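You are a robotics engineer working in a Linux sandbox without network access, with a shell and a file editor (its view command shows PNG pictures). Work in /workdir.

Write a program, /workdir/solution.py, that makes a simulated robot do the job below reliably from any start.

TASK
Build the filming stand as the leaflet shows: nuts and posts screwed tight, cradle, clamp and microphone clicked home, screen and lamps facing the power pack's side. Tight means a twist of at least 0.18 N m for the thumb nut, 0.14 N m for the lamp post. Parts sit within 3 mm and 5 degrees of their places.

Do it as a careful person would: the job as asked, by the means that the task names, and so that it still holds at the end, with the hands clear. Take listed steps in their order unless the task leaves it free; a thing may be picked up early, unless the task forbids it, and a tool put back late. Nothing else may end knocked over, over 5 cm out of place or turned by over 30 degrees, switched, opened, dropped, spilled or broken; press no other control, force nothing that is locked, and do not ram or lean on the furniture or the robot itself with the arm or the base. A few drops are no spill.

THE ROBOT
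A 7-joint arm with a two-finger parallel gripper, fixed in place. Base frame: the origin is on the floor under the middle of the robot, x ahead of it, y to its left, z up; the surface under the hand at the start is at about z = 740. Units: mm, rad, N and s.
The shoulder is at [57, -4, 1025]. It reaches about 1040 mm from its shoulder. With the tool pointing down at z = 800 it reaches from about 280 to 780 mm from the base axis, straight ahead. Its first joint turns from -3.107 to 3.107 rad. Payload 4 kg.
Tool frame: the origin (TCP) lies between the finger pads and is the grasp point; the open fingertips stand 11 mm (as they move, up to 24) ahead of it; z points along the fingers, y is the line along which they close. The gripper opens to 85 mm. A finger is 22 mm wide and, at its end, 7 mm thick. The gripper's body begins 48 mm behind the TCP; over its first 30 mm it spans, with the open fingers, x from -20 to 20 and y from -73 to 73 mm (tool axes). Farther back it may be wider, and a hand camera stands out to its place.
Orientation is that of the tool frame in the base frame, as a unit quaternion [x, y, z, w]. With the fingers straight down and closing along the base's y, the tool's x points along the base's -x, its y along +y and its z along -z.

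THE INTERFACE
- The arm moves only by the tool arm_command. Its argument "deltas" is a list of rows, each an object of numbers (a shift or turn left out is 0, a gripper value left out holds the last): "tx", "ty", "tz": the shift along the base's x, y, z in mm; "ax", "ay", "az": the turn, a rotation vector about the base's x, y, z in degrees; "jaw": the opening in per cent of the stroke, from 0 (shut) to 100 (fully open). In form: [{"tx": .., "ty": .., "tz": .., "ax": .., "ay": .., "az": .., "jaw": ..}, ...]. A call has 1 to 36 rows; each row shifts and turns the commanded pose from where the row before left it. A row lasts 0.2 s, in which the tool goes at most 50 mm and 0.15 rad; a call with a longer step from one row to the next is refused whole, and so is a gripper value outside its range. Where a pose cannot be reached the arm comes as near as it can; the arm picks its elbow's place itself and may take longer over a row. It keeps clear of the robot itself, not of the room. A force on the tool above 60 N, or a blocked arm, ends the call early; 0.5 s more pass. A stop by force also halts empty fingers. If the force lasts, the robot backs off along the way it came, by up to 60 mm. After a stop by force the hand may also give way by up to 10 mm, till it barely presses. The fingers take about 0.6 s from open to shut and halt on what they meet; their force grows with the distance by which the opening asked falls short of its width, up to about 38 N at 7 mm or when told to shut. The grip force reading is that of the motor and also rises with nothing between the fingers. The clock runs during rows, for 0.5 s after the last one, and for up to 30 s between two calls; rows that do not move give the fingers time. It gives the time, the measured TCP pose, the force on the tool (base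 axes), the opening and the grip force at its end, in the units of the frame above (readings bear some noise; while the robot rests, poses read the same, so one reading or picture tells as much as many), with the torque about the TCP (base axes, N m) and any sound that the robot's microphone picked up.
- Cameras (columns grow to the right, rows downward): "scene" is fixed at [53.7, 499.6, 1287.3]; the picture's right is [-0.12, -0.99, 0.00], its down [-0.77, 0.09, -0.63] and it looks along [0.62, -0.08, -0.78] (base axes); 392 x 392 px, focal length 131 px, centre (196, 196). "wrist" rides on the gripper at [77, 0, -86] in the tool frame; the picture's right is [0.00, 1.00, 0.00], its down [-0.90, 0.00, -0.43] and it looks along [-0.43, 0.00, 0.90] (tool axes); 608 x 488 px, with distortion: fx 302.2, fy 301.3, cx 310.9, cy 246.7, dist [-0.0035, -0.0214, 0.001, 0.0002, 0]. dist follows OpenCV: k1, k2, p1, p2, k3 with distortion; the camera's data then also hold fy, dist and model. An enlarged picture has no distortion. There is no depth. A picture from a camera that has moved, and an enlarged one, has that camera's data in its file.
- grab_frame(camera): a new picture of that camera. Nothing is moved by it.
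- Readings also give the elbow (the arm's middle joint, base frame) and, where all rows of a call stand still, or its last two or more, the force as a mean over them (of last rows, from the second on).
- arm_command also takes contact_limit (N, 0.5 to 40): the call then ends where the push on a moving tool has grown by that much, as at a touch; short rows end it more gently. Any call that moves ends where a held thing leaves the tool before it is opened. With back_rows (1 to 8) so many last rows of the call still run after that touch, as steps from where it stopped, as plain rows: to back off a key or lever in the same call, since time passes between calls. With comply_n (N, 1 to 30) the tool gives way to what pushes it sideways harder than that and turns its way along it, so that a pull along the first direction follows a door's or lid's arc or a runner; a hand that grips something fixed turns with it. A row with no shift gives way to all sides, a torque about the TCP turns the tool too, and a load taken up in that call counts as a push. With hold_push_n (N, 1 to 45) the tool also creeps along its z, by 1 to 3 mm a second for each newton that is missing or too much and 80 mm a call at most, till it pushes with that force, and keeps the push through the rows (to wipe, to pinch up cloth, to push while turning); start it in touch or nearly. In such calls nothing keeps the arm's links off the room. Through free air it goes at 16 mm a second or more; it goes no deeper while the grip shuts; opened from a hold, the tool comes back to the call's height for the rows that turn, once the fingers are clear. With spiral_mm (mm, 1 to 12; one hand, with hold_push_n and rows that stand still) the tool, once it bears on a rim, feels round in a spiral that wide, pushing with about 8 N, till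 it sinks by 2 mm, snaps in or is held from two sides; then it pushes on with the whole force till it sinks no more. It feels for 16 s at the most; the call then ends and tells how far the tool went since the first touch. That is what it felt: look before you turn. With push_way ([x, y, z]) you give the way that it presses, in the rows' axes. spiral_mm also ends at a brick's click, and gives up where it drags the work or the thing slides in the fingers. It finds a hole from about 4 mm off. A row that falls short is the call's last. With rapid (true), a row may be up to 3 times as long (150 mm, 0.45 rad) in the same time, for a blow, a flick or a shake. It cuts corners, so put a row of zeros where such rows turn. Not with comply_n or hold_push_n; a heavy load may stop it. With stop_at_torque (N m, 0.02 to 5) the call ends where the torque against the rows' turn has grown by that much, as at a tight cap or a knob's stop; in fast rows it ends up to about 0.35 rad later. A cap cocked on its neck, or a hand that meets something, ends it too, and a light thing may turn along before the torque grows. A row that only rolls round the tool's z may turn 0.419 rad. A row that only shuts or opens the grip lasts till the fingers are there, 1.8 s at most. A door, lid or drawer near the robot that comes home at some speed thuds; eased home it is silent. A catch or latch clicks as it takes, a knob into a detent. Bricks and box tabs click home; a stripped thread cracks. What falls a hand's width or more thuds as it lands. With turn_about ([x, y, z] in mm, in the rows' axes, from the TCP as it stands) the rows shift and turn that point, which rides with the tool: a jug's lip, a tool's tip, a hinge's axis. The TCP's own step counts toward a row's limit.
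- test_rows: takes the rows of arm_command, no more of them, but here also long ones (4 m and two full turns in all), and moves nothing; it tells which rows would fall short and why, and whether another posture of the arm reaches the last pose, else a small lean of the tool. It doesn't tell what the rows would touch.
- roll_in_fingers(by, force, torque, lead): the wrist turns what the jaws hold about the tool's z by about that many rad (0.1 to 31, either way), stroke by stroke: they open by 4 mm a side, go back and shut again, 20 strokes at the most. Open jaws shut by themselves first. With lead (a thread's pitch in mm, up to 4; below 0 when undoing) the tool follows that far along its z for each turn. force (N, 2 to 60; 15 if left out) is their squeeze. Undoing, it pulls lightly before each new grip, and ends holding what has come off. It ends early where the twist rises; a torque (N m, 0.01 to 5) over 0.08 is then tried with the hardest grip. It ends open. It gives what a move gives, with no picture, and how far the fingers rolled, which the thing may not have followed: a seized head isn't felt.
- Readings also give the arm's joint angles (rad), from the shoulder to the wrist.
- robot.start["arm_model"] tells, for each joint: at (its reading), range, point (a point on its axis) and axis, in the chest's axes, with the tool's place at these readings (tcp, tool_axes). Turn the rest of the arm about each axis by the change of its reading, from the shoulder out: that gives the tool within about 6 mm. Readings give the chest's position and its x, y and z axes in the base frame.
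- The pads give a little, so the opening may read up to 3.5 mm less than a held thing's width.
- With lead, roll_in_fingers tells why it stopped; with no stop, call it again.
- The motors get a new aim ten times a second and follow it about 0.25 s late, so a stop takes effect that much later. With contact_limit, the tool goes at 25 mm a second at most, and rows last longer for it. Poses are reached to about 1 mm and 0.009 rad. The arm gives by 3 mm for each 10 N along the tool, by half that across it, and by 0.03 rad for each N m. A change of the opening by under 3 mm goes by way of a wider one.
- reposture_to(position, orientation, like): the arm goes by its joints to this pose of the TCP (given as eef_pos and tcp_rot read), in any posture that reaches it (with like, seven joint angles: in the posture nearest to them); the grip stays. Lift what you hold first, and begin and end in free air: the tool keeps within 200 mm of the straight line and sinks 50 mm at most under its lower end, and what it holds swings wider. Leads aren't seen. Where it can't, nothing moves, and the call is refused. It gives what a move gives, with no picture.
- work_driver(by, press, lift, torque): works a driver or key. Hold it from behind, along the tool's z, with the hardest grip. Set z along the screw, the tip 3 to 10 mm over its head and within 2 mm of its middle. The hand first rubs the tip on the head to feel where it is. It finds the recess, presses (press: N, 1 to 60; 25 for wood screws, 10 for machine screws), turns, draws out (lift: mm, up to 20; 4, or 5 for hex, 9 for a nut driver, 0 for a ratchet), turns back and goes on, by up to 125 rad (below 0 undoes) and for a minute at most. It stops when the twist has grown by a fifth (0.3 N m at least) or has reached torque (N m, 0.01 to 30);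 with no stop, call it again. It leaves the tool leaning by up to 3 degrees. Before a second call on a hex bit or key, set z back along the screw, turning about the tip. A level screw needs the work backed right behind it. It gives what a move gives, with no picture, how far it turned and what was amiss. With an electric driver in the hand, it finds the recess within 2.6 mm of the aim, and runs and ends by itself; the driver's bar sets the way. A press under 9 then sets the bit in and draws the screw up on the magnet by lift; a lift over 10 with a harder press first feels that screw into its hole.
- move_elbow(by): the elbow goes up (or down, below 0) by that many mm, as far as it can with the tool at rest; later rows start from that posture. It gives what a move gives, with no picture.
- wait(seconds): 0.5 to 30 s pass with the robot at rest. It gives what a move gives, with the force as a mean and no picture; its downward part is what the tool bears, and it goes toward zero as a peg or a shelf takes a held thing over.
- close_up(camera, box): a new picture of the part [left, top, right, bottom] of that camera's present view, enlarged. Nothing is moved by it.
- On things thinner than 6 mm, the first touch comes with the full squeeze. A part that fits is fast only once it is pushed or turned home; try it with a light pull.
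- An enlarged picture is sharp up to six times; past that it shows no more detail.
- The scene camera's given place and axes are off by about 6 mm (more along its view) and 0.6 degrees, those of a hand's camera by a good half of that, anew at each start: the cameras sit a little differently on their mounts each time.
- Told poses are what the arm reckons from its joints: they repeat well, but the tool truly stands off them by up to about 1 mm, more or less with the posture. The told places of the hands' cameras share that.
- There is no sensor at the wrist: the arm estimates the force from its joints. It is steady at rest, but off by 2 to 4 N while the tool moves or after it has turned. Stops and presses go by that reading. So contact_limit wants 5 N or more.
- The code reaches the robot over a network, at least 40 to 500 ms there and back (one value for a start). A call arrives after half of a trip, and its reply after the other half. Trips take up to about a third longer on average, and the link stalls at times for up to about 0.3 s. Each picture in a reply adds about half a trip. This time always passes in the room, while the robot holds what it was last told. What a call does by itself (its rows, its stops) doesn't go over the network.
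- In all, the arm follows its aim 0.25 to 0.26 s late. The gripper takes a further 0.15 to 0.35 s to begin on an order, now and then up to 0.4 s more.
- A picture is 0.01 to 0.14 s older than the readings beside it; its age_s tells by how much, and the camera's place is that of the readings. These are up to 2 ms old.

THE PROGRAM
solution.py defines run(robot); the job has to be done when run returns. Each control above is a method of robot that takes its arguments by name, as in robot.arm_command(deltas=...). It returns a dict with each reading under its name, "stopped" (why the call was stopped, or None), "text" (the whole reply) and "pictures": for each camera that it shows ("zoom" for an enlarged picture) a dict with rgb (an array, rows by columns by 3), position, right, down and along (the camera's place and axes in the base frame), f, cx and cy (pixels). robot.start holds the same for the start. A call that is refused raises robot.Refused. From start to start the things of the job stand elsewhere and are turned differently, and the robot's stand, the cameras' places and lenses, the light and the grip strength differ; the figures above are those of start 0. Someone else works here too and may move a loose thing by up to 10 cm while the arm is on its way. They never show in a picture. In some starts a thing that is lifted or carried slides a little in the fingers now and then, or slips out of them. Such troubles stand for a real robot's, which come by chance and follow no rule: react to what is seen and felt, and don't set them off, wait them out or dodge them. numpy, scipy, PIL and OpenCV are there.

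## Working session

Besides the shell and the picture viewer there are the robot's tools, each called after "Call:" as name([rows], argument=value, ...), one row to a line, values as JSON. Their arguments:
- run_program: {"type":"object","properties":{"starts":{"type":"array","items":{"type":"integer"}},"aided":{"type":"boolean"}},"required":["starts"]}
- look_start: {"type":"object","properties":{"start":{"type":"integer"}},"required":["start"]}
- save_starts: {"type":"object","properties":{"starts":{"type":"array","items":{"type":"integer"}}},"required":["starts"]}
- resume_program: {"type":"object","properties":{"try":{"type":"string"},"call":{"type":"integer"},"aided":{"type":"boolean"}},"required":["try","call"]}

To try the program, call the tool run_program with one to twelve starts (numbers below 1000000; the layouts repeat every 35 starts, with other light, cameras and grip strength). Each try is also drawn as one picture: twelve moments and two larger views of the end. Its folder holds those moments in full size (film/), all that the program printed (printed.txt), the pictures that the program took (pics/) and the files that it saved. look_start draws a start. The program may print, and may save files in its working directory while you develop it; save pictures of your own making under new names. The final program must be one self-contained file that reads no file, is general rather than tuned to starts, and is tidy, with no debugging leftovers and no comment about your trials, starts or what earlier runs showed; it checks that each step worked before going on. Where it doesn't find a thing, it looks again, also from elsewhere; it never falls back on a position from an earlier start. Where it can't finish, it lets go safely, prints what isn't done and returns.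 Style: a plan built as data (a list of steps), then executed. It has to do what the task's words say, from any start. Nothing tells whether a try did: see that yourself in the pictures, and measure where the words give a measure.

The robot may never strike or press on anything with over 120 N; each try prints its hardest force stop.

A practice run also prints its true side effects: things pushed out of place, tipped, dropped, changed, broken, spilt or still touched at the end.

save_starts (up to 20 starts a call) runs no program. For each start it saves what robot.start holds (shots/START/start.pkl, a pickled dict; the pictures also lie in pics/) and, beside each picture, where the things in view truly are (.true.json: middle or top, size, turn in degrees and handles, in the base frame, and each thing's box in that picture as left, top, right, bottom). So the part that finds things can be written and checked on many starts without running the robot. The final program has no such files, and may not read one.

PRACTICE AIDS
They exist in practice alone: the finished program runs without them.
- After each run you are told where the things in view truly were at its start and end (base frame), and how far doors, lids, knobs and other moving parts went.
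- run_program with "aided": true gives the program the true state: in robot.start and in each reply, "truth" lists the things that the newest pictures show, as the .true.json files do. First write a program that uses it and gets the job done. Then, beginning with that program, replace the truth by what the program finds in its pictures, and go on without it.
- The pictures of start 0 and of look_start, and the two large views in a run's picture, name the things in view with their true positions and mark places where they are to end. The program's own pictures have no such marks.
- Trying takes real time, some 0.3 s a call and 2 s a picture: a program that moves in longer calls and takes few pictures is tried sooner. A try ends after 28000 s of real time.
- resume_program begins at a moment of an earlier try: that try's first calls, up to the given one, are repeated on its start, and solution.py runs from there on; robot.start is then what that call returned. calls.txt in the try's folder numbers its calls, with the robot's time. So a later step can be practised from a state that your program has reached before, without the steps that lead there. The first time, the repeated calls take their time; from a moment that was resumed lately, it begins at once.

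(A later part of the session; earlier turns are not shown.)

```bash
cd /workdir && cat src/c_vision.py src/d_arm.py
```

```text
# ---------------------------------------------------------------- pictures

CAMERA_IN_TOOL = shift(76.8, 0, -86.7) @ turn(y=-25.5) @ turn(z=90)


class Mount:
    """How the wrist camera truly sits, against its told pose."""

    def __init__(self):
        self.pose = np.eye(4)


def camera_pose(picture):
    pose = shift(*picture["position"])
    pose[:3, :3] = Rotation.from_matrix(np.c_[picture["right"], picture["down"], picture["along"]]).as_matrix()
    return pose


def table_colour(rgb):
    """The colour of the picture's light, greyish ground."""
    pixels = rgb[::4, ::4].reshape(-1, 3) + 1
    richness = np.ptp(pixels, axis=1) / pixels.max(axis=1)
    pixels = pixels[richness <= max(0.3, np.percentile(richness, 20))]
    value = pixels.mean(axis=1)
    return np.median(pixels[value > 0.6 * np.percentile(value, 90)], axis=0)


class View:
    """An enlarged (hence undistorted) picture of the wrist camera."""

    def __init__(self, picture, mount, opening):
        self.rgb = picture["rgb"]
        self.size = np.array(self.rgb.shape[1::-1])
        self.focal = picture["f"]
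        self.centre = np.array([picture["cx"], picture["cy"]]) - 0.5
        self.told = camera_pose(picture)
        self.tool = self.told @ inverse(CAMERA_IN_TOOL)
        self.mount = mount
        self.fingers = [(FINGER, self.tool @ pose) for pose in finger_poses(opening)]
        self.tone = np.log(cv2.GaussianBlur(self.rgb.astype(np.float32), (0, 0), 0.8) + 20)
        self.grain = float(np.median(np.abs(self.tone[:, 2:] - self.tone[:, :-2]))) / 2

    @property
    def pose(self):
        return self.told @ self.mount.pose

    @cached_property
    def colours(self):
        """For each colour's name, where the picture shows it."""
        plain = cv2.GaussianBlur(self.rgb.astype(np.float32), (0, 0), 1.2)
        hue, richness, value = cv2.split(cv2.cvtColor(plain / table_colour(plain), cv2.COLOR_RGB2HSV))

        def tint(low, high, least):
            return ((hue - low) % 360 < high - low) & (richness > least) & (value > 0.2)

        masks = {"red": tint(-20, 18, 0.3), "wood": tint(16, 40, 0.17), "yellow": tint(36, 66, 0.15) | (value > 1.5),
                 "teal": tint(160, 200, 0.12), "blue": tint(205, 245, 0.2), "white": (richness < 0.13) & (value > 1.15),
                 "grey": (richness < 0.3) & (value > 0.28), "dark": value < 0.72, "any": value >= 0}
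        return {name: mask.astype(np.uint8) for name, mask in masks.items()}

    @cached_property
    def ridges(self):
        """How clear an edge there is at each pixel (0 to 255), for each of eight directions."""
        dx, dy = (cv2.Sobel(self.tone, cv2.CV_32F, *order) / 8 for order in ((1, 0), (0, 1)))
        lean = [cv2.GaussianBlur(part.mean(axis=2), (0, 0), 1.0) for part in (dy * dy - dx * dx, -2 * dx * dy)]
        power, direction = np.hypot(*lean), np.degrees(np.arctan2(lean[1], lean[0])) / 2
        clear = 255 * power / (power + (0.012 + 1.5 * self.grain) ** 2)
        return [(clear * (np.abs(wrapped(direction - 22.5 * i, 180)) < 20)).astype(np.uint8) for i in range(8)]

    def eye(self, frame):
        return carry(inverse(frame), self.pose[:3, 3])

    def project(self, points):
        """Pixels and depths of points in the base frame."""
        local = carry(inverse(self.pose), points)
        depth = np.maximum(local[..., 2], 1.0)
        return local[..., :2] / depth[..., None] * self.focal + self.centre, depth

    def ground(self, pixels, z):
        """Where the rays through these pixels meet the level z."""
        pose = self.pose
        rays = np.c_[(pixels - self.centre) / self.focal, np.ones(len(pixels))] @ pose[:3, :3].T
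        return pose[:3, 3] + rays * ((z - pose[2, 3]) / np.minimum(rays[:, 2:], -1e-3))

    def shows(self, points, screens=()):
        """Which points are in the picture and not behind one of the screens, (shape, pose) each."""
        pixels, _ = self.project(points)
        seen = ((pixels > 2) & (pixels < self.size - 3)).all(axis=-1)
        for shape, pose in screens:
            seen[seen] = ~shape.hides(carry(inverse(pose), points[seen]), self.eye(pose))
        return seen

    def sample(self, image, pixels):
        flat = pixels.reshape(len(pixels), -1, 2).astype(np.float32)
        found = cv2.remap(image, flat, None, cv2.INTER_LINEAR, borderMode=cv2.BORDER_REPLICATE)
        return found.reshape(pixels.shape[:-1] + image.shape[2:])


class Trace:
    """A model's outline in one view, with the picture's edges within reach (mm) across it."""

    def __init__(self, view, shape, pose, reach, screens=()):
        points, strokes = shape.outline(view.eye(pose))
        points, strokes = carry(pose, points), strokes @ pose[:3, :3].T
        seen = view.shows(points, screens)
        self.share = seen.mean() if len(seen) else 0.0
        self.points = points[seen]
        if not seen.any():
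            return
        self.pixels, depth = view.project(self.points)
        along = view.project(self.points + strokes[seen])[0] - self.pixels
        self.weights = np.linalg.norm(along, axis=1) + 1e-6
        along /= self.weights[:, None]
        self.weights /= self.weights.mean()
        across = along[:, ::-1] * [-1, 1]
        self.scale = view.focal / np.median(depth)
        slant = -((self.pixels - view.centre) * across).sum(axis=1) / view.focal
        self.slopes = np.c_[across, slant] @ view.pose[:3, :3].T * (view.focal / depth)[:, None]
        self._find_edges(view, along, across, int(reach * self.scale) + 4)

    def _find_edges(self, view, along, across, span):
        steps = np.arange(-span - 2.0, span + 3)
        grid = (self.pixels[:, None, None] + across[:, None, None] * steps[None, :, None, None]
                + along[:, None, None] * np.array([-2.0, 0, 2])[None, None, :, None])
        tone = view.sample(view.tone, grid)
        profile = tone.mean(axis=2)
        slope = np.sqrt((((profile[:, 2:] - profile[:, :-2]) / 2) ** 2).mean(axis=2))
        skew = np.sqrt((((tone[:, 2:-2, 2] - tone[:, 2:-2, 0]) / 4) ** 2).mean(axis=2))
        before, here, after = slope[:, :-2], slope[:, 1:-1], slope[:, 2:]
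        peak = (here > before) & (here >= after)
        self.offsets = steps[2:-2] + peak * (after - before) / np.maximum(4 * here - 2 * before - 2 * after, 1e-9)
        clear = np.maximum(here - 1.2 * skew - 1.2 * view.grain, 0) ** 2
        self.strengths = peak * clear / (clear + (0.008 + view.grain) ** 2)
        self.contrasts = np.minimum(here / 0.1, 1) ** 0.5

    def pull(self, moved, blur):
        """For each point, how far (pixels) the edges near it are, and how much that counts."""
        misses = self.offsets - moved[:, None]
        near = self.strengths * self.contrasts * np.exp(-0.5 * (misses / blur) ** 2)
        total = near.sum(axis=1) + 1e-9
        return (near * misses).sum(axis=1) / total, self.weights * total / (total + 0.25)

    def hits(self):
        """For each point, how well an edge lies on it, from 0 to 1."""
        slack = 0.7 + 0.35 * self.scale
        return (self.strengths * np.exp(-0.5 * (self.offsets / slack) ** 2)).max(axis=1)


def leverage(trace, frame):
    """How far the outline moves across itself (pixels) for shifts and turns in the frame's axes."""
    slopes = trace.slopes @ frame[:3, :3]
    return np.c_[slopes, np.radians(np.cross(carry(inverse(frame), trace.points), slopes))]


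def nudge(change):
    return shift(*change[:3]) @ turn(*change[3:])


def solve(terms, spread, strayed, blur):
    """The change that lays the traces on their edges; terms are (trace, leverage) each.

    spread tells how uncertain each unknown was, strayed how far it has been changed so far.
    """
    stiffness = 1 / np.maximum(spread, 1e-4) ** 2
    change = np.zeros(len(spread))
    for _ in range(4):
        matrix, vector = np.diag(stiffness), -stiffness * (strayed + change)
        for trace, lever in terms:
            width = max(blur * trace.scale, 0.8)
            misses, weights = trace.pull(lever @ change, width)
            weighted = lever.T * weights / (width ** 2 * max(3.0, len(weights) / 60))
            matrix += weighted @ lever
            vector += weighted @ misses
        change += np.linalg.solve(matrix, vector)
    return change


def blurs(reach):
    """Ever narrower widths (mm) in which an edge draws the outline."""
    return [b for b in (5.0, 3.2, 2.0, 1.3, 0.8, 0.5) if b <= reach * 0.7] + [0.35, 0.3]


def fit(shape, pose, views, spread, reach=3.0, screens=(), frame=None):
    """Refines a pose. spread: how far it may be off, as shifts and turns in the frame's axes."""
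    frame = pose if frame is None else frame
    within = inverse(frame) @ pose
    strayed = np.zeros(6)
    for blur in blurs(reach):
        traces = [Trace(v, shape, frame @ within, 3 * blur, [*v.fingers, *screens]) for v in views]
        change = solve([(t, leverage(t, frame)) for t in traces if t.share], np.array(spread, float), strayed, blur)
        strayed += change
        frame = frame @ nudge(change)
    return frame @ within


def edge_match(shape, pose, view, screens=()):
    """The share of the outline that lies on edges, and the share of it that is in view."""
    trace = Trace(view, shape, pose, 0.8, [*view.fingers, *screens])
    return (float(np.average(trace.hits(), weights=trace.weights)) if trace.share else 0.0), trace.share



def likeness(shape, pose, views, screens=()):
    """How well the views show the shape in this pose, from 0 to 1, by its edges and its colours."""
    scores, weights = [0.0], [0.03]
    for view in views:
        edges, share = edge_match(shape, pose, view, screens)
        spots, colours = shape.surface(view.eye(pose))
        spots = carry(pose, spots)
        seen = view.shows(spots, [*view.fingers, *screens])
        if share and seen.any():
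            columns, rows = view.project(spots[seen])[0].round().astype(int).T
            names, counts = np.unique(colours[seen], return_counts=True)
            agreed = [view.colours[name][rows, columns][colours[seen] == name].mean() for name in names]
            scores.append(edges * np.average(agreed, weights=np.sqrt(counts)))
            weights.append(share ** 2)
    return float(np.average(scores, weights=weights))


def candidates(shape, stance, period, view, middle, radius, count):
    """Rough poses, within radius of middle, in which the view may show the shape.

    stance gives its tilt and height; after a turn by period about the vertical it looks the same.
    """
    step = max(3.0, shape.radius / 14)
    ticks = np.arange(-radius, radius + step, step)
    places = np.stack(np.meshgrid(ticks, ticks, [0.0]), axis=-1).reshape(-1, 3)
    places = places[np.linalg.norm(places, axis=1) < radius + step] + [middle[0], middle[1], 0]
    places = places[view.shows(places + carry(stance, shape.middle))]
    if not len(places):
        return []
    size = int(0.5 * step * view.focal / np.median(view.project(places + stance[:3, 3])[1])) * 2 + 1
    brush = cv2.getStructuringElement(cv2.MORPH_ELLIPSE, (size, size))
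    ridges = np.array([cv2.blur(cv2.dilate(ridge, brush), (size, size)) for ridge in view.ridges])
    colours = {name: cv2.dilate(view.colours[name], brush) for name in set(shape.spot_colours)}

    def look_up(image, points, unseen, *layers):
        pixels = view.project(points)[0].round().astype(int)
        kept = np.clip(pixels, 0, view.size - 1)
        return np.where((kept == pixels).all(axis=-1), image[(*layers, kept[..., 1], kept[..., 0])], unseen)

    found = []
    for yaw in np.linspace(0, period, int(np.radians(period) * shape.radius / (1.6 * step)) + 1, endpoint=False):
        pose = turn(z=yaw) @ stance
        spots, names = shape.surface(carry(inverse(pose), [0, 0, 5000]))
        left, agreed = places, np.ones(len(places))
        for name in sorted(set(names), key=lambda n: colours[n].mean()):
            some = carry(pose, thinned(spots[names == name], 14))
            hopeful = look_up(colours[name], left[:, None] + thinned(some, 3), 0.7).mean(axis=1) > 0.4
            left, agreed = left[hopeful], agreed[hopeful]
            agreed = agreed * look_up(colours[name], left[:, None] + some, 0.7).mean(axis=1)
            left, agreed = left[agreed > 0.6], agreed[agreed > 0.6]
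        tiles = (left[:, :2] // (25 * step)) @ [1000, 1]
        for tile in np.unique(tiles):
            here = left[tiles == tile]
            typical = shift(*here.mean(axis=0)) @ pose
            points, strokes = (thinned(a, 70) for a in shape.outline(view.eye(typical)))
            along = view.project(carry(typical, points + strokes))[0] - view.project(carry(typical, points))[0]
            layers = np.round(np.arctan2(along[:, 1], along[:, 0]) * 8 / np.pi).astype(int) % 8
            edges = look_up(ridges, here[:, None] + carry(pose, points), 70, layers)
            scores = np.average(edges, axis=1, weights=np.linalg.norm(along, axis=1)) * agreed[tiles == tile]
            found.append((scores.max(), shift(*here[scores.argmax()]) @ pose))
    best = []
    for _, pose in sorted(found, key=lambda item: -item[0])[:60]:
        if all(length(pose[:3, 3] - other[:3, 3]) > 4 * step or length(difference(pose, other)[3:]) > 40 for other in best):
            best.append(pose)
    return best[:count]


def settle(shape, pose, views, reach, screens=(), rise=0.0):
    """Refines the pose of a thing that stands on a level surface."""
    spin = np.degrees(reach / shape.radius)
    return fit(shape, pose, views, (reach, reach, rise, 0, 0, spin), reach, screens, shift(*pose[:3, 3]))


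def calibrate(mount, sightings, reach):
    """Refines the mount and the poses together; sightings are (shape, pose, views, spread, screens) each."""
    poses = [pose for _, pose, *_ in sightings]
    spread = np.r_[np.hstack([s[3] for s in sightings]), 4, 4, 4, 0.5, 0.5, 0.5]
    strayed = np.zeros(len(spread))
    for blur in blurs(reach) + [0.2]:
        terms = []
        for i, (shape, _, views, _, screens) in enumerate(sightings):
            for view in views:
                trace = Trace(view, shape, poses[i], 3 * blur, screens or view.fingers)
                if trace.share:
                    lever = np.zeros((len(trace.points), len(spread)))
                    lever[:, 6 * i:6 * i + 6] = leverage(trace, poses[i])
                    lever[:, -6:] = -leverage(trace, view.pose)
                    terms.append((trace, lever))
        change = solve(terms, spread, strayed, blur)
        strayed += change
        poses = [pose @ nudge(change[6 * i:6 * i + 6]) for i, pose in enumerate(poses)]
        mount.pose = mount.pose @ nudge(change[-6:])
    return poses


# ---------------------------------------------------------------- the arm

SHOULDER = np.array([60.0, 0.0, 1025.0])
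UPPER_ARM, FOREARM, HAND_LENGTH = 421.0, 314.5, 310.0
UP = np.array([0.0, 0.0, 1.0])
FULL_OPENING = 85.2


class Trouble(Exception):
    """Something did not go as meant."""


def bearing(point):
    return heading(point - SHOULDER)


def pointing_down(yaw):
    """The tool's orientation with the fingers straight down and the camera looking toward this heading."""
    return turn(z=yaw) @ turn(y=180)


def polar(pose, roll_near=-180.0):
    """A tool pose as bearing, distance, height, roll and two leans, all as the shoulder has them."""
    local = turn(z=-bearing(pose[:3, 3])) @ shift(*-SHOULDER) @ pose
    axis = np.cross(-UP, local[:3, 2])
    lean = axis / max(length(axis), 1e-9) * angle_between(-UP, local[:3, 2])
    roll = heading(-(turn(*-lean) @ local)[:3, 0])
    return np.array([bearing(pose[:3, 3]), local[0, 3], local[2, 3], roll_near + wrapped(roll - roll_near), *lean[:2]])


def from_polar(values):
    around, out, height, roll, sideways, forward = values
    return shift(*SHOULDER) @ turn(z=around) @ shift(out, 0, height) @ turn(sideways, forward) @ pointing_down(roll)


def wrist_of(pose):
    return carry(pose, [0, 0, -HAND_LENGTH]) - SHOULDER


def reachable(pose, stretch=727.0):
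    wrist = wrist_of(pose)
    span = length(wrist)
    if not (258 < span < stretch and length(wrist[:2]) > 120 and abs(polar(pose)[3] + 180) < 165):
        return False
    dip = np.arcsin(wrist[2] / span) - np.arccos((span ** 2 + FOREARM ** 2 - UPPER_ARM ** 2) / (2 * span * FOREARM))
    forearm = np.r_[wrist[:2] / length(wrist[:2]) * np.cos(dip), np.sin(dip)]
    return angle_between(forearm, pose[:3, 2]) < 112


def drawn_in(pose, stretch=727.0):
    """The pose, shifted toward the shoulder as far as the arm's length wants."""
    wrist = wrist_of(pose)
    excess = max(0.0, 1 - np.sqrt(max(stretch ** 2 - wrist[2] ** 2, 1.0)) / length(wrist[:2]))
    return shift(*-excess * wrist[:2]) @ pose


def straight(start, goal, step):
    """Poses from start (not among them) to goal, at most step mm apart."""
    change = difference(goal, start)
    count = int(max(length(change[:3]) / step, length(change[3:]) / min(8.0, step))) + 1
    return [shift(*(start[:3, 3] + change[:3] * i / count)) @ turn(*(change[3:] * i / count)) @ shift(*-start[:3, 3]) @ start
            for i in range(1, count + 1)]


class Arm:
    """The robot, moved by tool poses."""

    def __init__(self, robot):
        self.robot = robot
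        self.mount = Mount()
        self.lens = robot.start["pictures"]["wrist"]
        self.reply = robot.start
        self.offset = camera_pose(self.lens) @ inverse(CAMERA_IN_TOOL)[:, 3] - [*robot.start["eef_pos"], 1]
        self.pose = self.measured()
        self.heard = ""

    @property
    def opening(self):
        return self.reply["gripper_width"]

    def measured(self):
        pose = shift(*(self.reply["eef_pos"] + self.offset[:3]))
        pose[:3, :3] = Rotation.from_quat(self.reply["tcp_rot"]).as_matrix()
        return pose

    def call(self, control, **arguments):
        self.reply = getattr(self.robot, control)(**arguments)
        self.pose = self.measured()
        self.heard += self.reply["text"]
        return self.reply

    def follow(self, poses, opening=None, **options):
        """Leads the tool through the poses, one a row. Tells why it stopped short, if it did."""
        for first in range(0, len(poses), 36):
            chunk = poses[first:first + 36]
            rows = [dict(zip(("tx", "ty", "tz", "ax", "ay", "az"), difference(pose, before).round(4).tolist()))
                    for before, pose in zip([self.pose, *chunk], chunk)]
            if opening is not None:
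                rows[0]["jaw"] = float(np.clip(100 * opening / FULL_OPENING, 0, 100))
            if self.call("arm_command", deltas=rows, **options)["stopped"]:
                return self.reply["stopped"]
            if "hold_push_n" not in options:
                miss = difference(self.pose, chunk[-1])
                if length(miss[:3]) > 6 or length(miss[3:]) > 3:
                    return "it fell short"
                self.pose = chunk[-1]
        return None

    def move(self, goal, step=20.0, **options):
        return self.follow(straight(self.pose, goal, step), **options)

    def stay(self, rows=1, **options):
        return self.follow([self.pose] * rows, **options)

    def swing(self, start, goal):
        """Poses on a bow about the shoulder from start (not among them) to goal."""
        first, last = polar(start, np.degrees(self.reply["joint angles"][6]) - 180), polar(goal)
        count = 1
        while True:
            poses = [drawn_in(from_polar(values)) for values in np.linspace(first, last, count + 1)]
            steps = np.array([difference(b, a) for a, b in zip(poses, poses[1:])])
            excess = max(np.linalg.norm(steps[:, :3], axis=1).max() / 44, np.linalg.norm(steps[:, 3:], axis=1).max() / 7.8)
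            if excess <= 1:
                return poses[1:]
            count = int(count * excess) + 1

    def picture(self, points=None, margin=6.0):
        """A view of these points and margin mm around them; with none, of all that is ahead of the fingers."""
        size = np.array(self.lens["rgb"].shape[1::-1])
        frame = size * [[0.15, 0], [0.87, 0.72]]
        if points is not None:
            local = carry(inverse(self.pose @ CAMERA_IN_TOOL @ self.mount.pose), points)
            scale = self.lens["f"] / np.maximum(local[:, 2:], 30)
            pixels = local[:, :2] * scale + [self.lens["cx"], self.lens["cy"]]
            low, high = np.clip([(pixels - margin * scale).min(axis=0), (pixels + margin * scale).max(axis=0)], 0, size)
            half = size * max(((high - low) / size).max(), 0.2) / 2
            middle = np.clip((low + high) / 2, half, size - half)
            frame = np.array([middle - half, middle + half])
        reply = self.robot.close_up(camera="wrist", box=frame.round().astype(int).ravel().tolist())
        view = View(reply["pictures"]["zoom"], self.mount, self.opening)
        log("   picture: pose off by", difference(view.tool, self.pose))  #dev
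        self.pose = view.tool
        self.offset[:3] += 0.2 * (view.tool[:3, 3] - self.reply["eef_pos"] - self.offset[:3])
        return view
```

```bash
cd /workdir && cat src/e_scene.py src/f_builder.py src/g_plan.py
```

```text
# ---------------------------------------------------------------- what is known of the table

@dataclass(eq=False)
class Thing:
    kind: Kind
    pose: np.ndarray
    holder: "Thing" = None
    fitted: bool = False

    @property
    def body(self):
        return self.kind.shape, self.pose

    @property
    def middle(self):
        return carry(self.pose, self.kind.shape.middle)

    @property
    def corners(self):
        return carry(self.pose, self.kind.shape.corners)


def gap(bodies, others, enough=25.0):
    """The least distance between two sets of bodies, (shape, pose) each; enough, if it is more."""
    for shape, pose in bodies:
        for other, other_pose in others:
            between = inverse(pose) @ other_pose
            if length(carry(between, other.middle) - shape.middle) - shape.radius - other.radius < enough:
                for one, points in ((shape, carry(between, other.skin)), (other, carry(inverse(between), shape.skin))):
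                    near = points[np.maximum(one.low - points, points - one.high).max(axis=1) < enough]
                    enough = min(enough, one.distance(near).min(initial=enough))
    return enough


def lowest(bodies):
    return min(carry(pose, shape.corners)[:, 2].min() for shape, pose in bodies)


def hand(pose, *openings):
    return [(PALM, pose)] + [(FINGER, pose @ finger) for opening in openings for finger in finger_poses(opening)]


class Scene:
    def __init__(self):
        self.level = 740.0
        self.things = []

    def named(self, name):
        return [thing for thing in self.things if thing.kind.name == name]

    def bodies(self, *apart):
        return [thing.body for thing in self.things if thing not in apart]

    def screens(self, body, views, *apart):
        """The bodies that may stand between this one and the camera."""
        shape, pose = body
        sights = np.vstack([np.linspace(carry(pose, shape.middle), view.pose[:3, 3], 20) for view in views])
        return [(other, at) for other, at in self.bodies(*apart)
                if other.distance(carry(inverse(at), sights)).min() < shape.radius + 5]

    def sightings(self, shape, stance, period, views, middle, radius):
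        """Poses, with their scores, in which the views show the shape within radius of middle."""
        found = []
        for view in views:
            for pose in candidates(shape, stance, period, view, middle, radius, 3):
                pose = settle(shape, pose, [view], max(3.0, shape.radius / 14))
                known = any(length(pose[:3, 3] - other[:3, 3]) < 2 and (period < 360 or pose[:3, 0] @ other[:3, 0] > 0)
                            for _, other in found)
                if not known and likeness(shape, pose, [view]) > 0.3:
                    showing = [v for v in views if v is view or v.shows(carry(pose, [shape.middle]))[0]]
                    pose = settle(shape, pose, showing, 2.0)
                    found.append((likeness(shape, pose, showing), pose))
        return found

    def scan(self, names, views, middle, radius):
        """Looks for those of the named groups that are missing, and notes what it finds."""
        def missing(group):
            return any(len(self.named(name)) < KINDS[name].count for name, _ in group.members[:1])

        found = [(score, pose, group) for group in map(GROUPS.get, names) if missing(group)
                 for score, pose in self.sightings(group.shape, shift(z=self.level), group.period, views, middle, radius)]
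        for score, pose, group in sorted(found, key=lambda item: -item[0]):
            body = group.shape, pose
            if (score > 0.45 and missing(group) and gap([body], self.bodies(), 0) > -2
                    and likeness(*body, views, self.screens(body, views)) > 0.48):
                log("   found", group.members[0][0], round(score, 2), brief(pose))  #dev
                things = [Thing(KINDS[name], pose @ at) for name, at in group.unseen + group.members]
                for thing in things[1:]:
                    thing.holder = things[0]
                self.things += things
        for block in self.named("cradle block"):
            if "cradle block" in names and not self.named("cradle"):
                self.scan_block(block, views)

    def scan_block(self, block, views):
        """The cradle sits in its block's holes or stands on its pegs on top of it."""
        found = [item for rise in (0, -CRADLE.low[2]) for item in self.sightings(
            CRADLE, shift(z=self.level + block.kind.shape.high[2] + rise), 180, views, block.middle, 70)]
        score, pose = max(found, key=lambda item: item[0], default=(0, None))
        log("   found cradle", [(round(s, 2), brief(p)) for s, p in found])  #dev
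        if score > 0.4:
            self.things.append(Thing(KINDS["cradle"], pose, block))


# ---------------------------------------------------------------- the work

@dataclass
class Step:
    """A part goes onto the thing named base, with its origin at seat in that thing's frame.

    depth: how far it slides in from the first touch.
    """
    name: str
    kind: str
    base: str
    seat: tuple
    depth: float
    click: bool = False
    twist: float = 0.0


@dataclass
class Grasp:
    """hold is the tool's pose in the part's frame; spin is the part's turn against its seat."""
    grip: Grip
    hold: np.ndarray
    opening: float
    spin: float


def twins(kind):
    """The turns about its z after which a part is the same again."""
    return np.arange(0, 360, kind.period or 15)


def pointing_at(point, distance, roll):
    """A tool pose that points at the point from this far, as upright as the arm's reach allows."""
    for lean in sorted(range(-55, 31, 5), key=abs):
        pose = shift(*point) @ turn(z=bearing(point)) @ turn(y=lean) @ pointing_down(roll) @ shift(z=-distance)
        if reachable(pose, 715):
            return pose
    return None


class Builder:
    def __init__(self, robot):
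        self.arm = Arm(robot)
        self.scene = Scene()
        self.built = {}
        self.held = None
        self.in_hand = None

    # ------------------------------------------------------------ getting about

    def load(self, pose):
        """The bodies that ride with the tool at this pose."""
        return hand(pose, self.arm.opening) + ([(self.held.kind.shape, pose @ self.in_hand)] if self.held else [])

    def travel(self, goal, opening=None):
        """Goes up, across and down to the goal, high enough to clear all that is known."""
        arm, others = self.arm, self.scene.bodies(self.held)
        for height in range(75, 400, 25):
            start, end = (drawn_in(shift(z=max(0.0, self.scene.level + height - lowest(self.load(pose)))) @ pose)
                          for pose in (arm.pose, goal))
            across = arm.swing(start, end)
            if all(gap(self.load(pose), others, 14) >= 14 for pose in [start, *across]):
                break
        else:
            raise Trouble("there is no free way")
        path = straight(arm.pose, start, 25) + across + straight(end, goal, 25)
        stopped = arm.follow(path)
        log("  travel", brief(goal), "height", height, "rows", len(path), arm.reply["joint angles"], stopped)  #dev
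        if stopped:
            raise Trouble(f"the arm stopped on its way ({stopped})")
        if opening is not None and abs(opening - arm.opening) > 1:
            arm.stay(opening=opening)

    def look_at(self, point, distance, roll=None):
        """A wide view of the point from above."""
        now = polar(self.arm.pose)[3] if roll is None else roll
        for roll in sorted(range(-330, -29, 15), key=lambda r: abs(r - now)):
            for farther in (0, 40, 80):
                pose = pointing_at(point, distance + farther, roll)
                if pose is not None and gap(hand(pose, FULL_OPENING), self.scene.bodies(self.held)) >= 25:
                    self.travel(pose, None if self.held else FULL_OPENING)
                    return self.arm.picture()
        raise Trouble("a place is out of sight")

    # ------------------------------------------------------------ looking

    def find_foot(self):
        here = bearing(self.arm.pose[:3, 3])
        for out, around in [(out, a) for out in (520, 680, 360) for a in sorted(range(-90, 91, 45), key=lambda a: abs(a - here))]:
            point = carry(shift(*SHOULDER[:2]) @ turn(z=around), [out, 0, self.scene.level])
            self.scene.scan(["foot"], [self.look_at(point, 320, -45)], point, 260)
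            for foot in self.scene.named("foot"):
                if self.calibrate_on(foot):
                    self.built["foot"] = foot
                    foot.fitted = True
                    return
                self.scene.things.remove(foot)
        raise Trouble("the foot is nowhere to be seen")

    def calibrate_on(self, foot):
        """Learns how the camera sits, from the finger pads and from the foot seen all round."""
        views, sightings = [], []
        for roll in (-90, -180, -270):
            views.append(self.look_at(foot.pose[:3, 3], 190, roll))
            if roll != -180:
                pads = [self.arm.pose @ finger for finger in finger_poses(self.arm.opening)]
                view = self.arm.picture(np.vstack([carry(pad, PAD.corners) for pad in pads]))
                links = [(LINKS, pose) for _, pose in view.fingers]
                sightings += [(PAD, pose, [view], (0.1, 0.1, 0.2, 0, 0, 0), links) for _, pose in view.fingers]
        for reach in (8, 2):
            foot.pose = calibrate(self.arm.mount, [(FOOT, foot.pose, views, (8, 8, 3, 0, 0, 3), ())] + sightings, reach)[0]
        match = np.mean([edge_match(*foot.body, view)[0] for view in views])
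        log("mount", difference(self.arm.mount.pose, np.eye(4)), "foot", brief(foot.pose), match)  #dev
        if match < 0.5:
            self.arm.mount.pose = np.eye(4)
            return False
        self.scene.level = foot.pose[2, 3]
        return True

    def survey(self):
        foot = self.built["foot"]
        spots = [(x, -110) for x in (-360, -120, 120, 360)] + [(x, 150) for x in (360, 120, -120, -360)]
        views = [self.look_at(carry(foot.pose, [x, y, 0]), 300, -330) for x, y in spots]
        self.scene.scan(GROUPS, views, foot.middle, 620)

    def measure(self, thing, view, reach=3.0, rise=0.0):
        """Corrects a standing thing's pose by the view; tells how well it matches there."""
        screens = self.scene.screens(thing.body, [view], thing)
        pose = settle(*thing.body, [view], reach, screens, rise)
        match, share = edge_match(thing.kind.shape, pose, view, screens)
        log("   measure", thing.kind.name, difference(pose, thing.pose), round(match, 2), round(share, 2), snap(view, (thing.kind.shape, pose), screens))  #dev
        thing.pose = pose
        return match

    def find(self, kind):
        for part in self.scene.named(kind.name):
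            if not part.fitted:
                view = self.look_at(part.middle, 170)
                if part.holder:
                    self.measure(part.holder, view)
                if self.measure(part, view) > 0.45:
                    return part
        raise Trouble(f"no {kind.name} is to be seen")

    # ------------------------------------------------------------ taking hold

    def choose_grasp(self, part, seat, leans):
        """The best grasp that is free both where the part is and at the seat, or None."""
        scene = self.scene
        others = scene.bodies(part, part.holder)
        holder = [part.holder.body] if part.holder else []
        options = []
        for rank, grip in enumerate(part.kind.grips):
            for way in grip.headings:
                closing = (part.pose @ turn(z=way))[:3, 0]
                if abs(closing[2]) > 0.14:
                    continue
                upright = shift(*carry(part.pose, grip.point)) @ pointing_down(heading(closing) - 90)
                for lean in leans:
                    pose = upright @ turn(y=lean) @ shift(z=grip.depth - fingertip(grip.width))
                    if reachable(pose) and reachable(shift(z=25) @ pose, 730):
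                        options.append((10 * rank + abs(lean) + abs(polar(pose)[3] + 180) / 60, grip, pose))
        best, least = None, np.inf
        for cost, grip, pose in sorted(options, key=lambda option: option[0]):
            if cost >= least:
                break
            shut = hand(pose, grip.width)
            if lowest(shut) < scene.level + 1 or gap(shut, holder, 1) < 0.3:
                continue
            room, spare = max((gap(hand(pose, grip.width + spare), others, 12) + spare / 10, spare) for spare in (10, 20))
            room -= spare / 10
            if room < 2:
                continue
            cost += 2 * (12 - room) + (20 - spare) / 2
            hold = inverse(part.pose) @ pose
            ends = [(seat @ turn(z=spin) @ hold, spin) for spin in twins(part.kind)]
            for end, spin in sorted(ends, key=lambda item: abs(polar(item[0])[3] + 170)):
                if cost < least and reachable(end) and gap(hand(end, grip.width, grip.width + 10), scene.bodies(part), 1) > 0.3:
                    best, least = Grasp(grip, hold, grip.width + spare, spin), cost
        log("  grasp cost", least, best and (best.grip.point, best.grip.depth, best.opening, polar(part.pose @ best.hold)))  #dev
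        return best

    def pick(self, part, grasp):
        arm = self.arm
        self.travel(part.pose @ grasp.hold @ shift(z=-42), grasp.opening)
        if self.measure(part, arm.picture(part.corners)) < 0.4:
            raise Trouble(f"the {part.kind.name} is no longer there")
        stopped = arm.move(part.pose @ grasp.hold, 4, contact_limit=10)
        log("  down", stopped, state(arm))  #dev
        self.measure(part, arm.picture(part.corners), 2)
        log("  miss", difference(inverse(part.pose) @ arm.pose, grasp.hold))  #dev
        arm.stay(3, opening=0)
        log("  shut", state(arm))  #dev
        if not grasp.grip.width - 4 < arm.opening < grasp.grip.width + 2:
            raise Trouble(f"the fingers missed the {part.kind.name}")
        self.measure(part, arm.picture(part.corners), 2)
        self.held, self.in_hand = part, inverse(arm.pose) @ part.pose
        log("  in hand", self.in_hand[:3, 3])  #dev
        arm.move(shift(z=25) @ arm.pose, 5)
        log("  lifted", state(arm))  #dev
        self.check_hold(arm.picture(carry(arm.pose @ self.in_hand, part.kind.shape.corners)))

    def check_hold(self, view):
        part = self.held
        part.pose = view.tool @ self.in_hand
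        frame = view.tool @ shift(z=fingertip(self.arm.opening) - 8)
        pose = fit(*part.body, [view], (0.5, 0.3, 0.5, 0.3, 2, 0.3), 2, frame=frame)
        log("   hold", difference(inverse(view.tool) @ pose, self.in_hand), edge_match(*part.body, view), edge_match(part.kind.shape, pose, view), snap(view, (part.kind.shape, pose)))  #dev
        part.pose, self.in_hand = pose, inverse(view.tool) @ pose

    # ------------------------------------------------------------ fitting

    def seat_of(self, step):
        base = self.built[step.base]
        guide = base if base.kind.period >= 180 else self.built["foot"]
        return shift(*carry(base.pose, step.seat)) @ turn(z=heading(guide.pose[:3, 0]))

    def over_seat(self, step, spin, height):
        return shift(z=height) @ self.seat_of(step) @ turn(z=spin) @ inverse(self.in_hand)

    def insert(self, step, grasp):
        arm, part, base = self.arm, self.held, self.built[step.base]

        def height():
            return (arm.measured() @ self.in_hand)[2, 3] - self.seat_of(step)[2, 3]

        def look():
            near = carry(self.seat_of(step), part.kind.shape.corners * [1, 1, 0])
            view = arm.picture(np.vstack([near, carry(arm.pose @ self.in_hand, part.kind.shape.corners)]), 16)
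            self.check_hold(view)
            self.measure(base, view, 2)

        self.travel(self.over_seat(step, grasp.spin, step.depth + 28))
        look()
        arm.move(self.over_seat(step, grasp.spin, step.depth + 4), 5)
        look()
        log("  aim miss", difference(arm.pose, self.over_seat(step, grasp.spin, step.depth + 4)))  #dev
        arm.heard = ""
        first = self.over_seat(step, grasp.spin, step.depth + 4)
        stopped = arm.follow([first] + straight(first, self.over_seat(step, grasp.spin, -3), 1.5), contact_limit=7)
        log("  in", stopped, "height", height(), state(arm))  #dev
        if step.twist:
            for _ in range(3):
                reply = arm.call("roll_in_fingers", by=20, force=20, torque=1.5 * step.twist, lead=2)
                log("  rolled", height(), state(arm))  #dev
                if reply["stopped"]:
                    break
        elif height() > 1.5 or step.click:
            stopped = arm.stay(8, hold_push_n=25 if step.click else 10, spiral_mm=3)
            log("  spiral", stopped, "height", height(), state(arm))  #dev
        if not step.twist:
            look()
            arm.stay(2, opening=grasp.grip.width + 10)
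        part.pose = self.seat_of(step) @ turn(z=wrapped(heading((inverse(self.seat_of(step)) @ arm.pose @ self.in_hand)[:3, 0]), part.kind.period or 1))
        part.fitted, part.holder, self.held = True, None, None
        self.built[step.name] = part
        arm.move(arm.pose @ shift(z=-45), 6)
        log("  left", state(arm))  #dev
        self.measure(part, arm.picture(part.corners, 15), 3, 3)

    def fit_part(self, step):
        log("STEP", step.name)  #dev
        part = self.find(KINDS[step.kind])
        grasp = self.choose_grasp(part, self.seat_of(step), [0] if step.twist else range(-45, 46, 5))
        if grasp is None:
            raise Trouble("no grasp")
        self.pick(part, grasp)
        self.insert(step, grasp)


# ---------------------------------------------------------------- the leaflet's steps

SIDES = (("left", -1), ("right", 1))
PLAN = [
    Step("remote", "remote", "foot", (55, -36, 12), 6),
    Step("power pack", "power pack", "foot", (-30, -36, 12), 6),
    *[Step(f"{side} spacer", "spacer", "foot", (94 * sign, 28, 12), 59) for side, sign in SIDES],
    Step("cross bar", "cross bar", "foot", (0, 28, 47), 24),
    *[Step(f"{side} thumb nut", "thumb nut", "cross bar", (94 * sign, 0, 8), 16, twist=0.18) for side, sign in SIDES],
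    *[Step(f"{side} lamp post", "lamp post", "cross bar", (148 * sign, 0, 8), 9, twist=0.14) for side, sign in SIDES],
    Step("cradle", "cradle", "cross bar", (0, 0, 8), 7, click=True),
    *[Step(f"{side} lamp", "lamp", f"{side} lamp post", (0, 0, 44.6), 11) for side, _ in SIDES],
    *[Step(f"{side} filter", "filter", f"{side} lamp", (0, -15.3, 4), 44) for side, _ in SIDES],
    Step("phone", "phone", "cradle", (0, 0, 5), 40),
    Step("clamp", "clamp", "phone", (0, 0, 56.8), 8, click=True),
    Step("microphone", "microphone", "clamp", (0, 0, 15), 9, click=True),
    Step("windscreen", "windscreen", "microphone", (0, 0, 22), 18),
]


def run(robot):
    robot = Spy(robot)  #dev
    builder = Builder(robot)
    if not restore(builder):  #dev
        builder.find_foot()  #dedent
        builder.survey()  #dedent
    for step in PLAN:
        if step.name in builder.built: continue  #dev
        save(builder)  #dev
        try:
            builder.fit_part(step)
        except Trouble as trouble:
            print("Not done:", step.name, trouble)
            return
```

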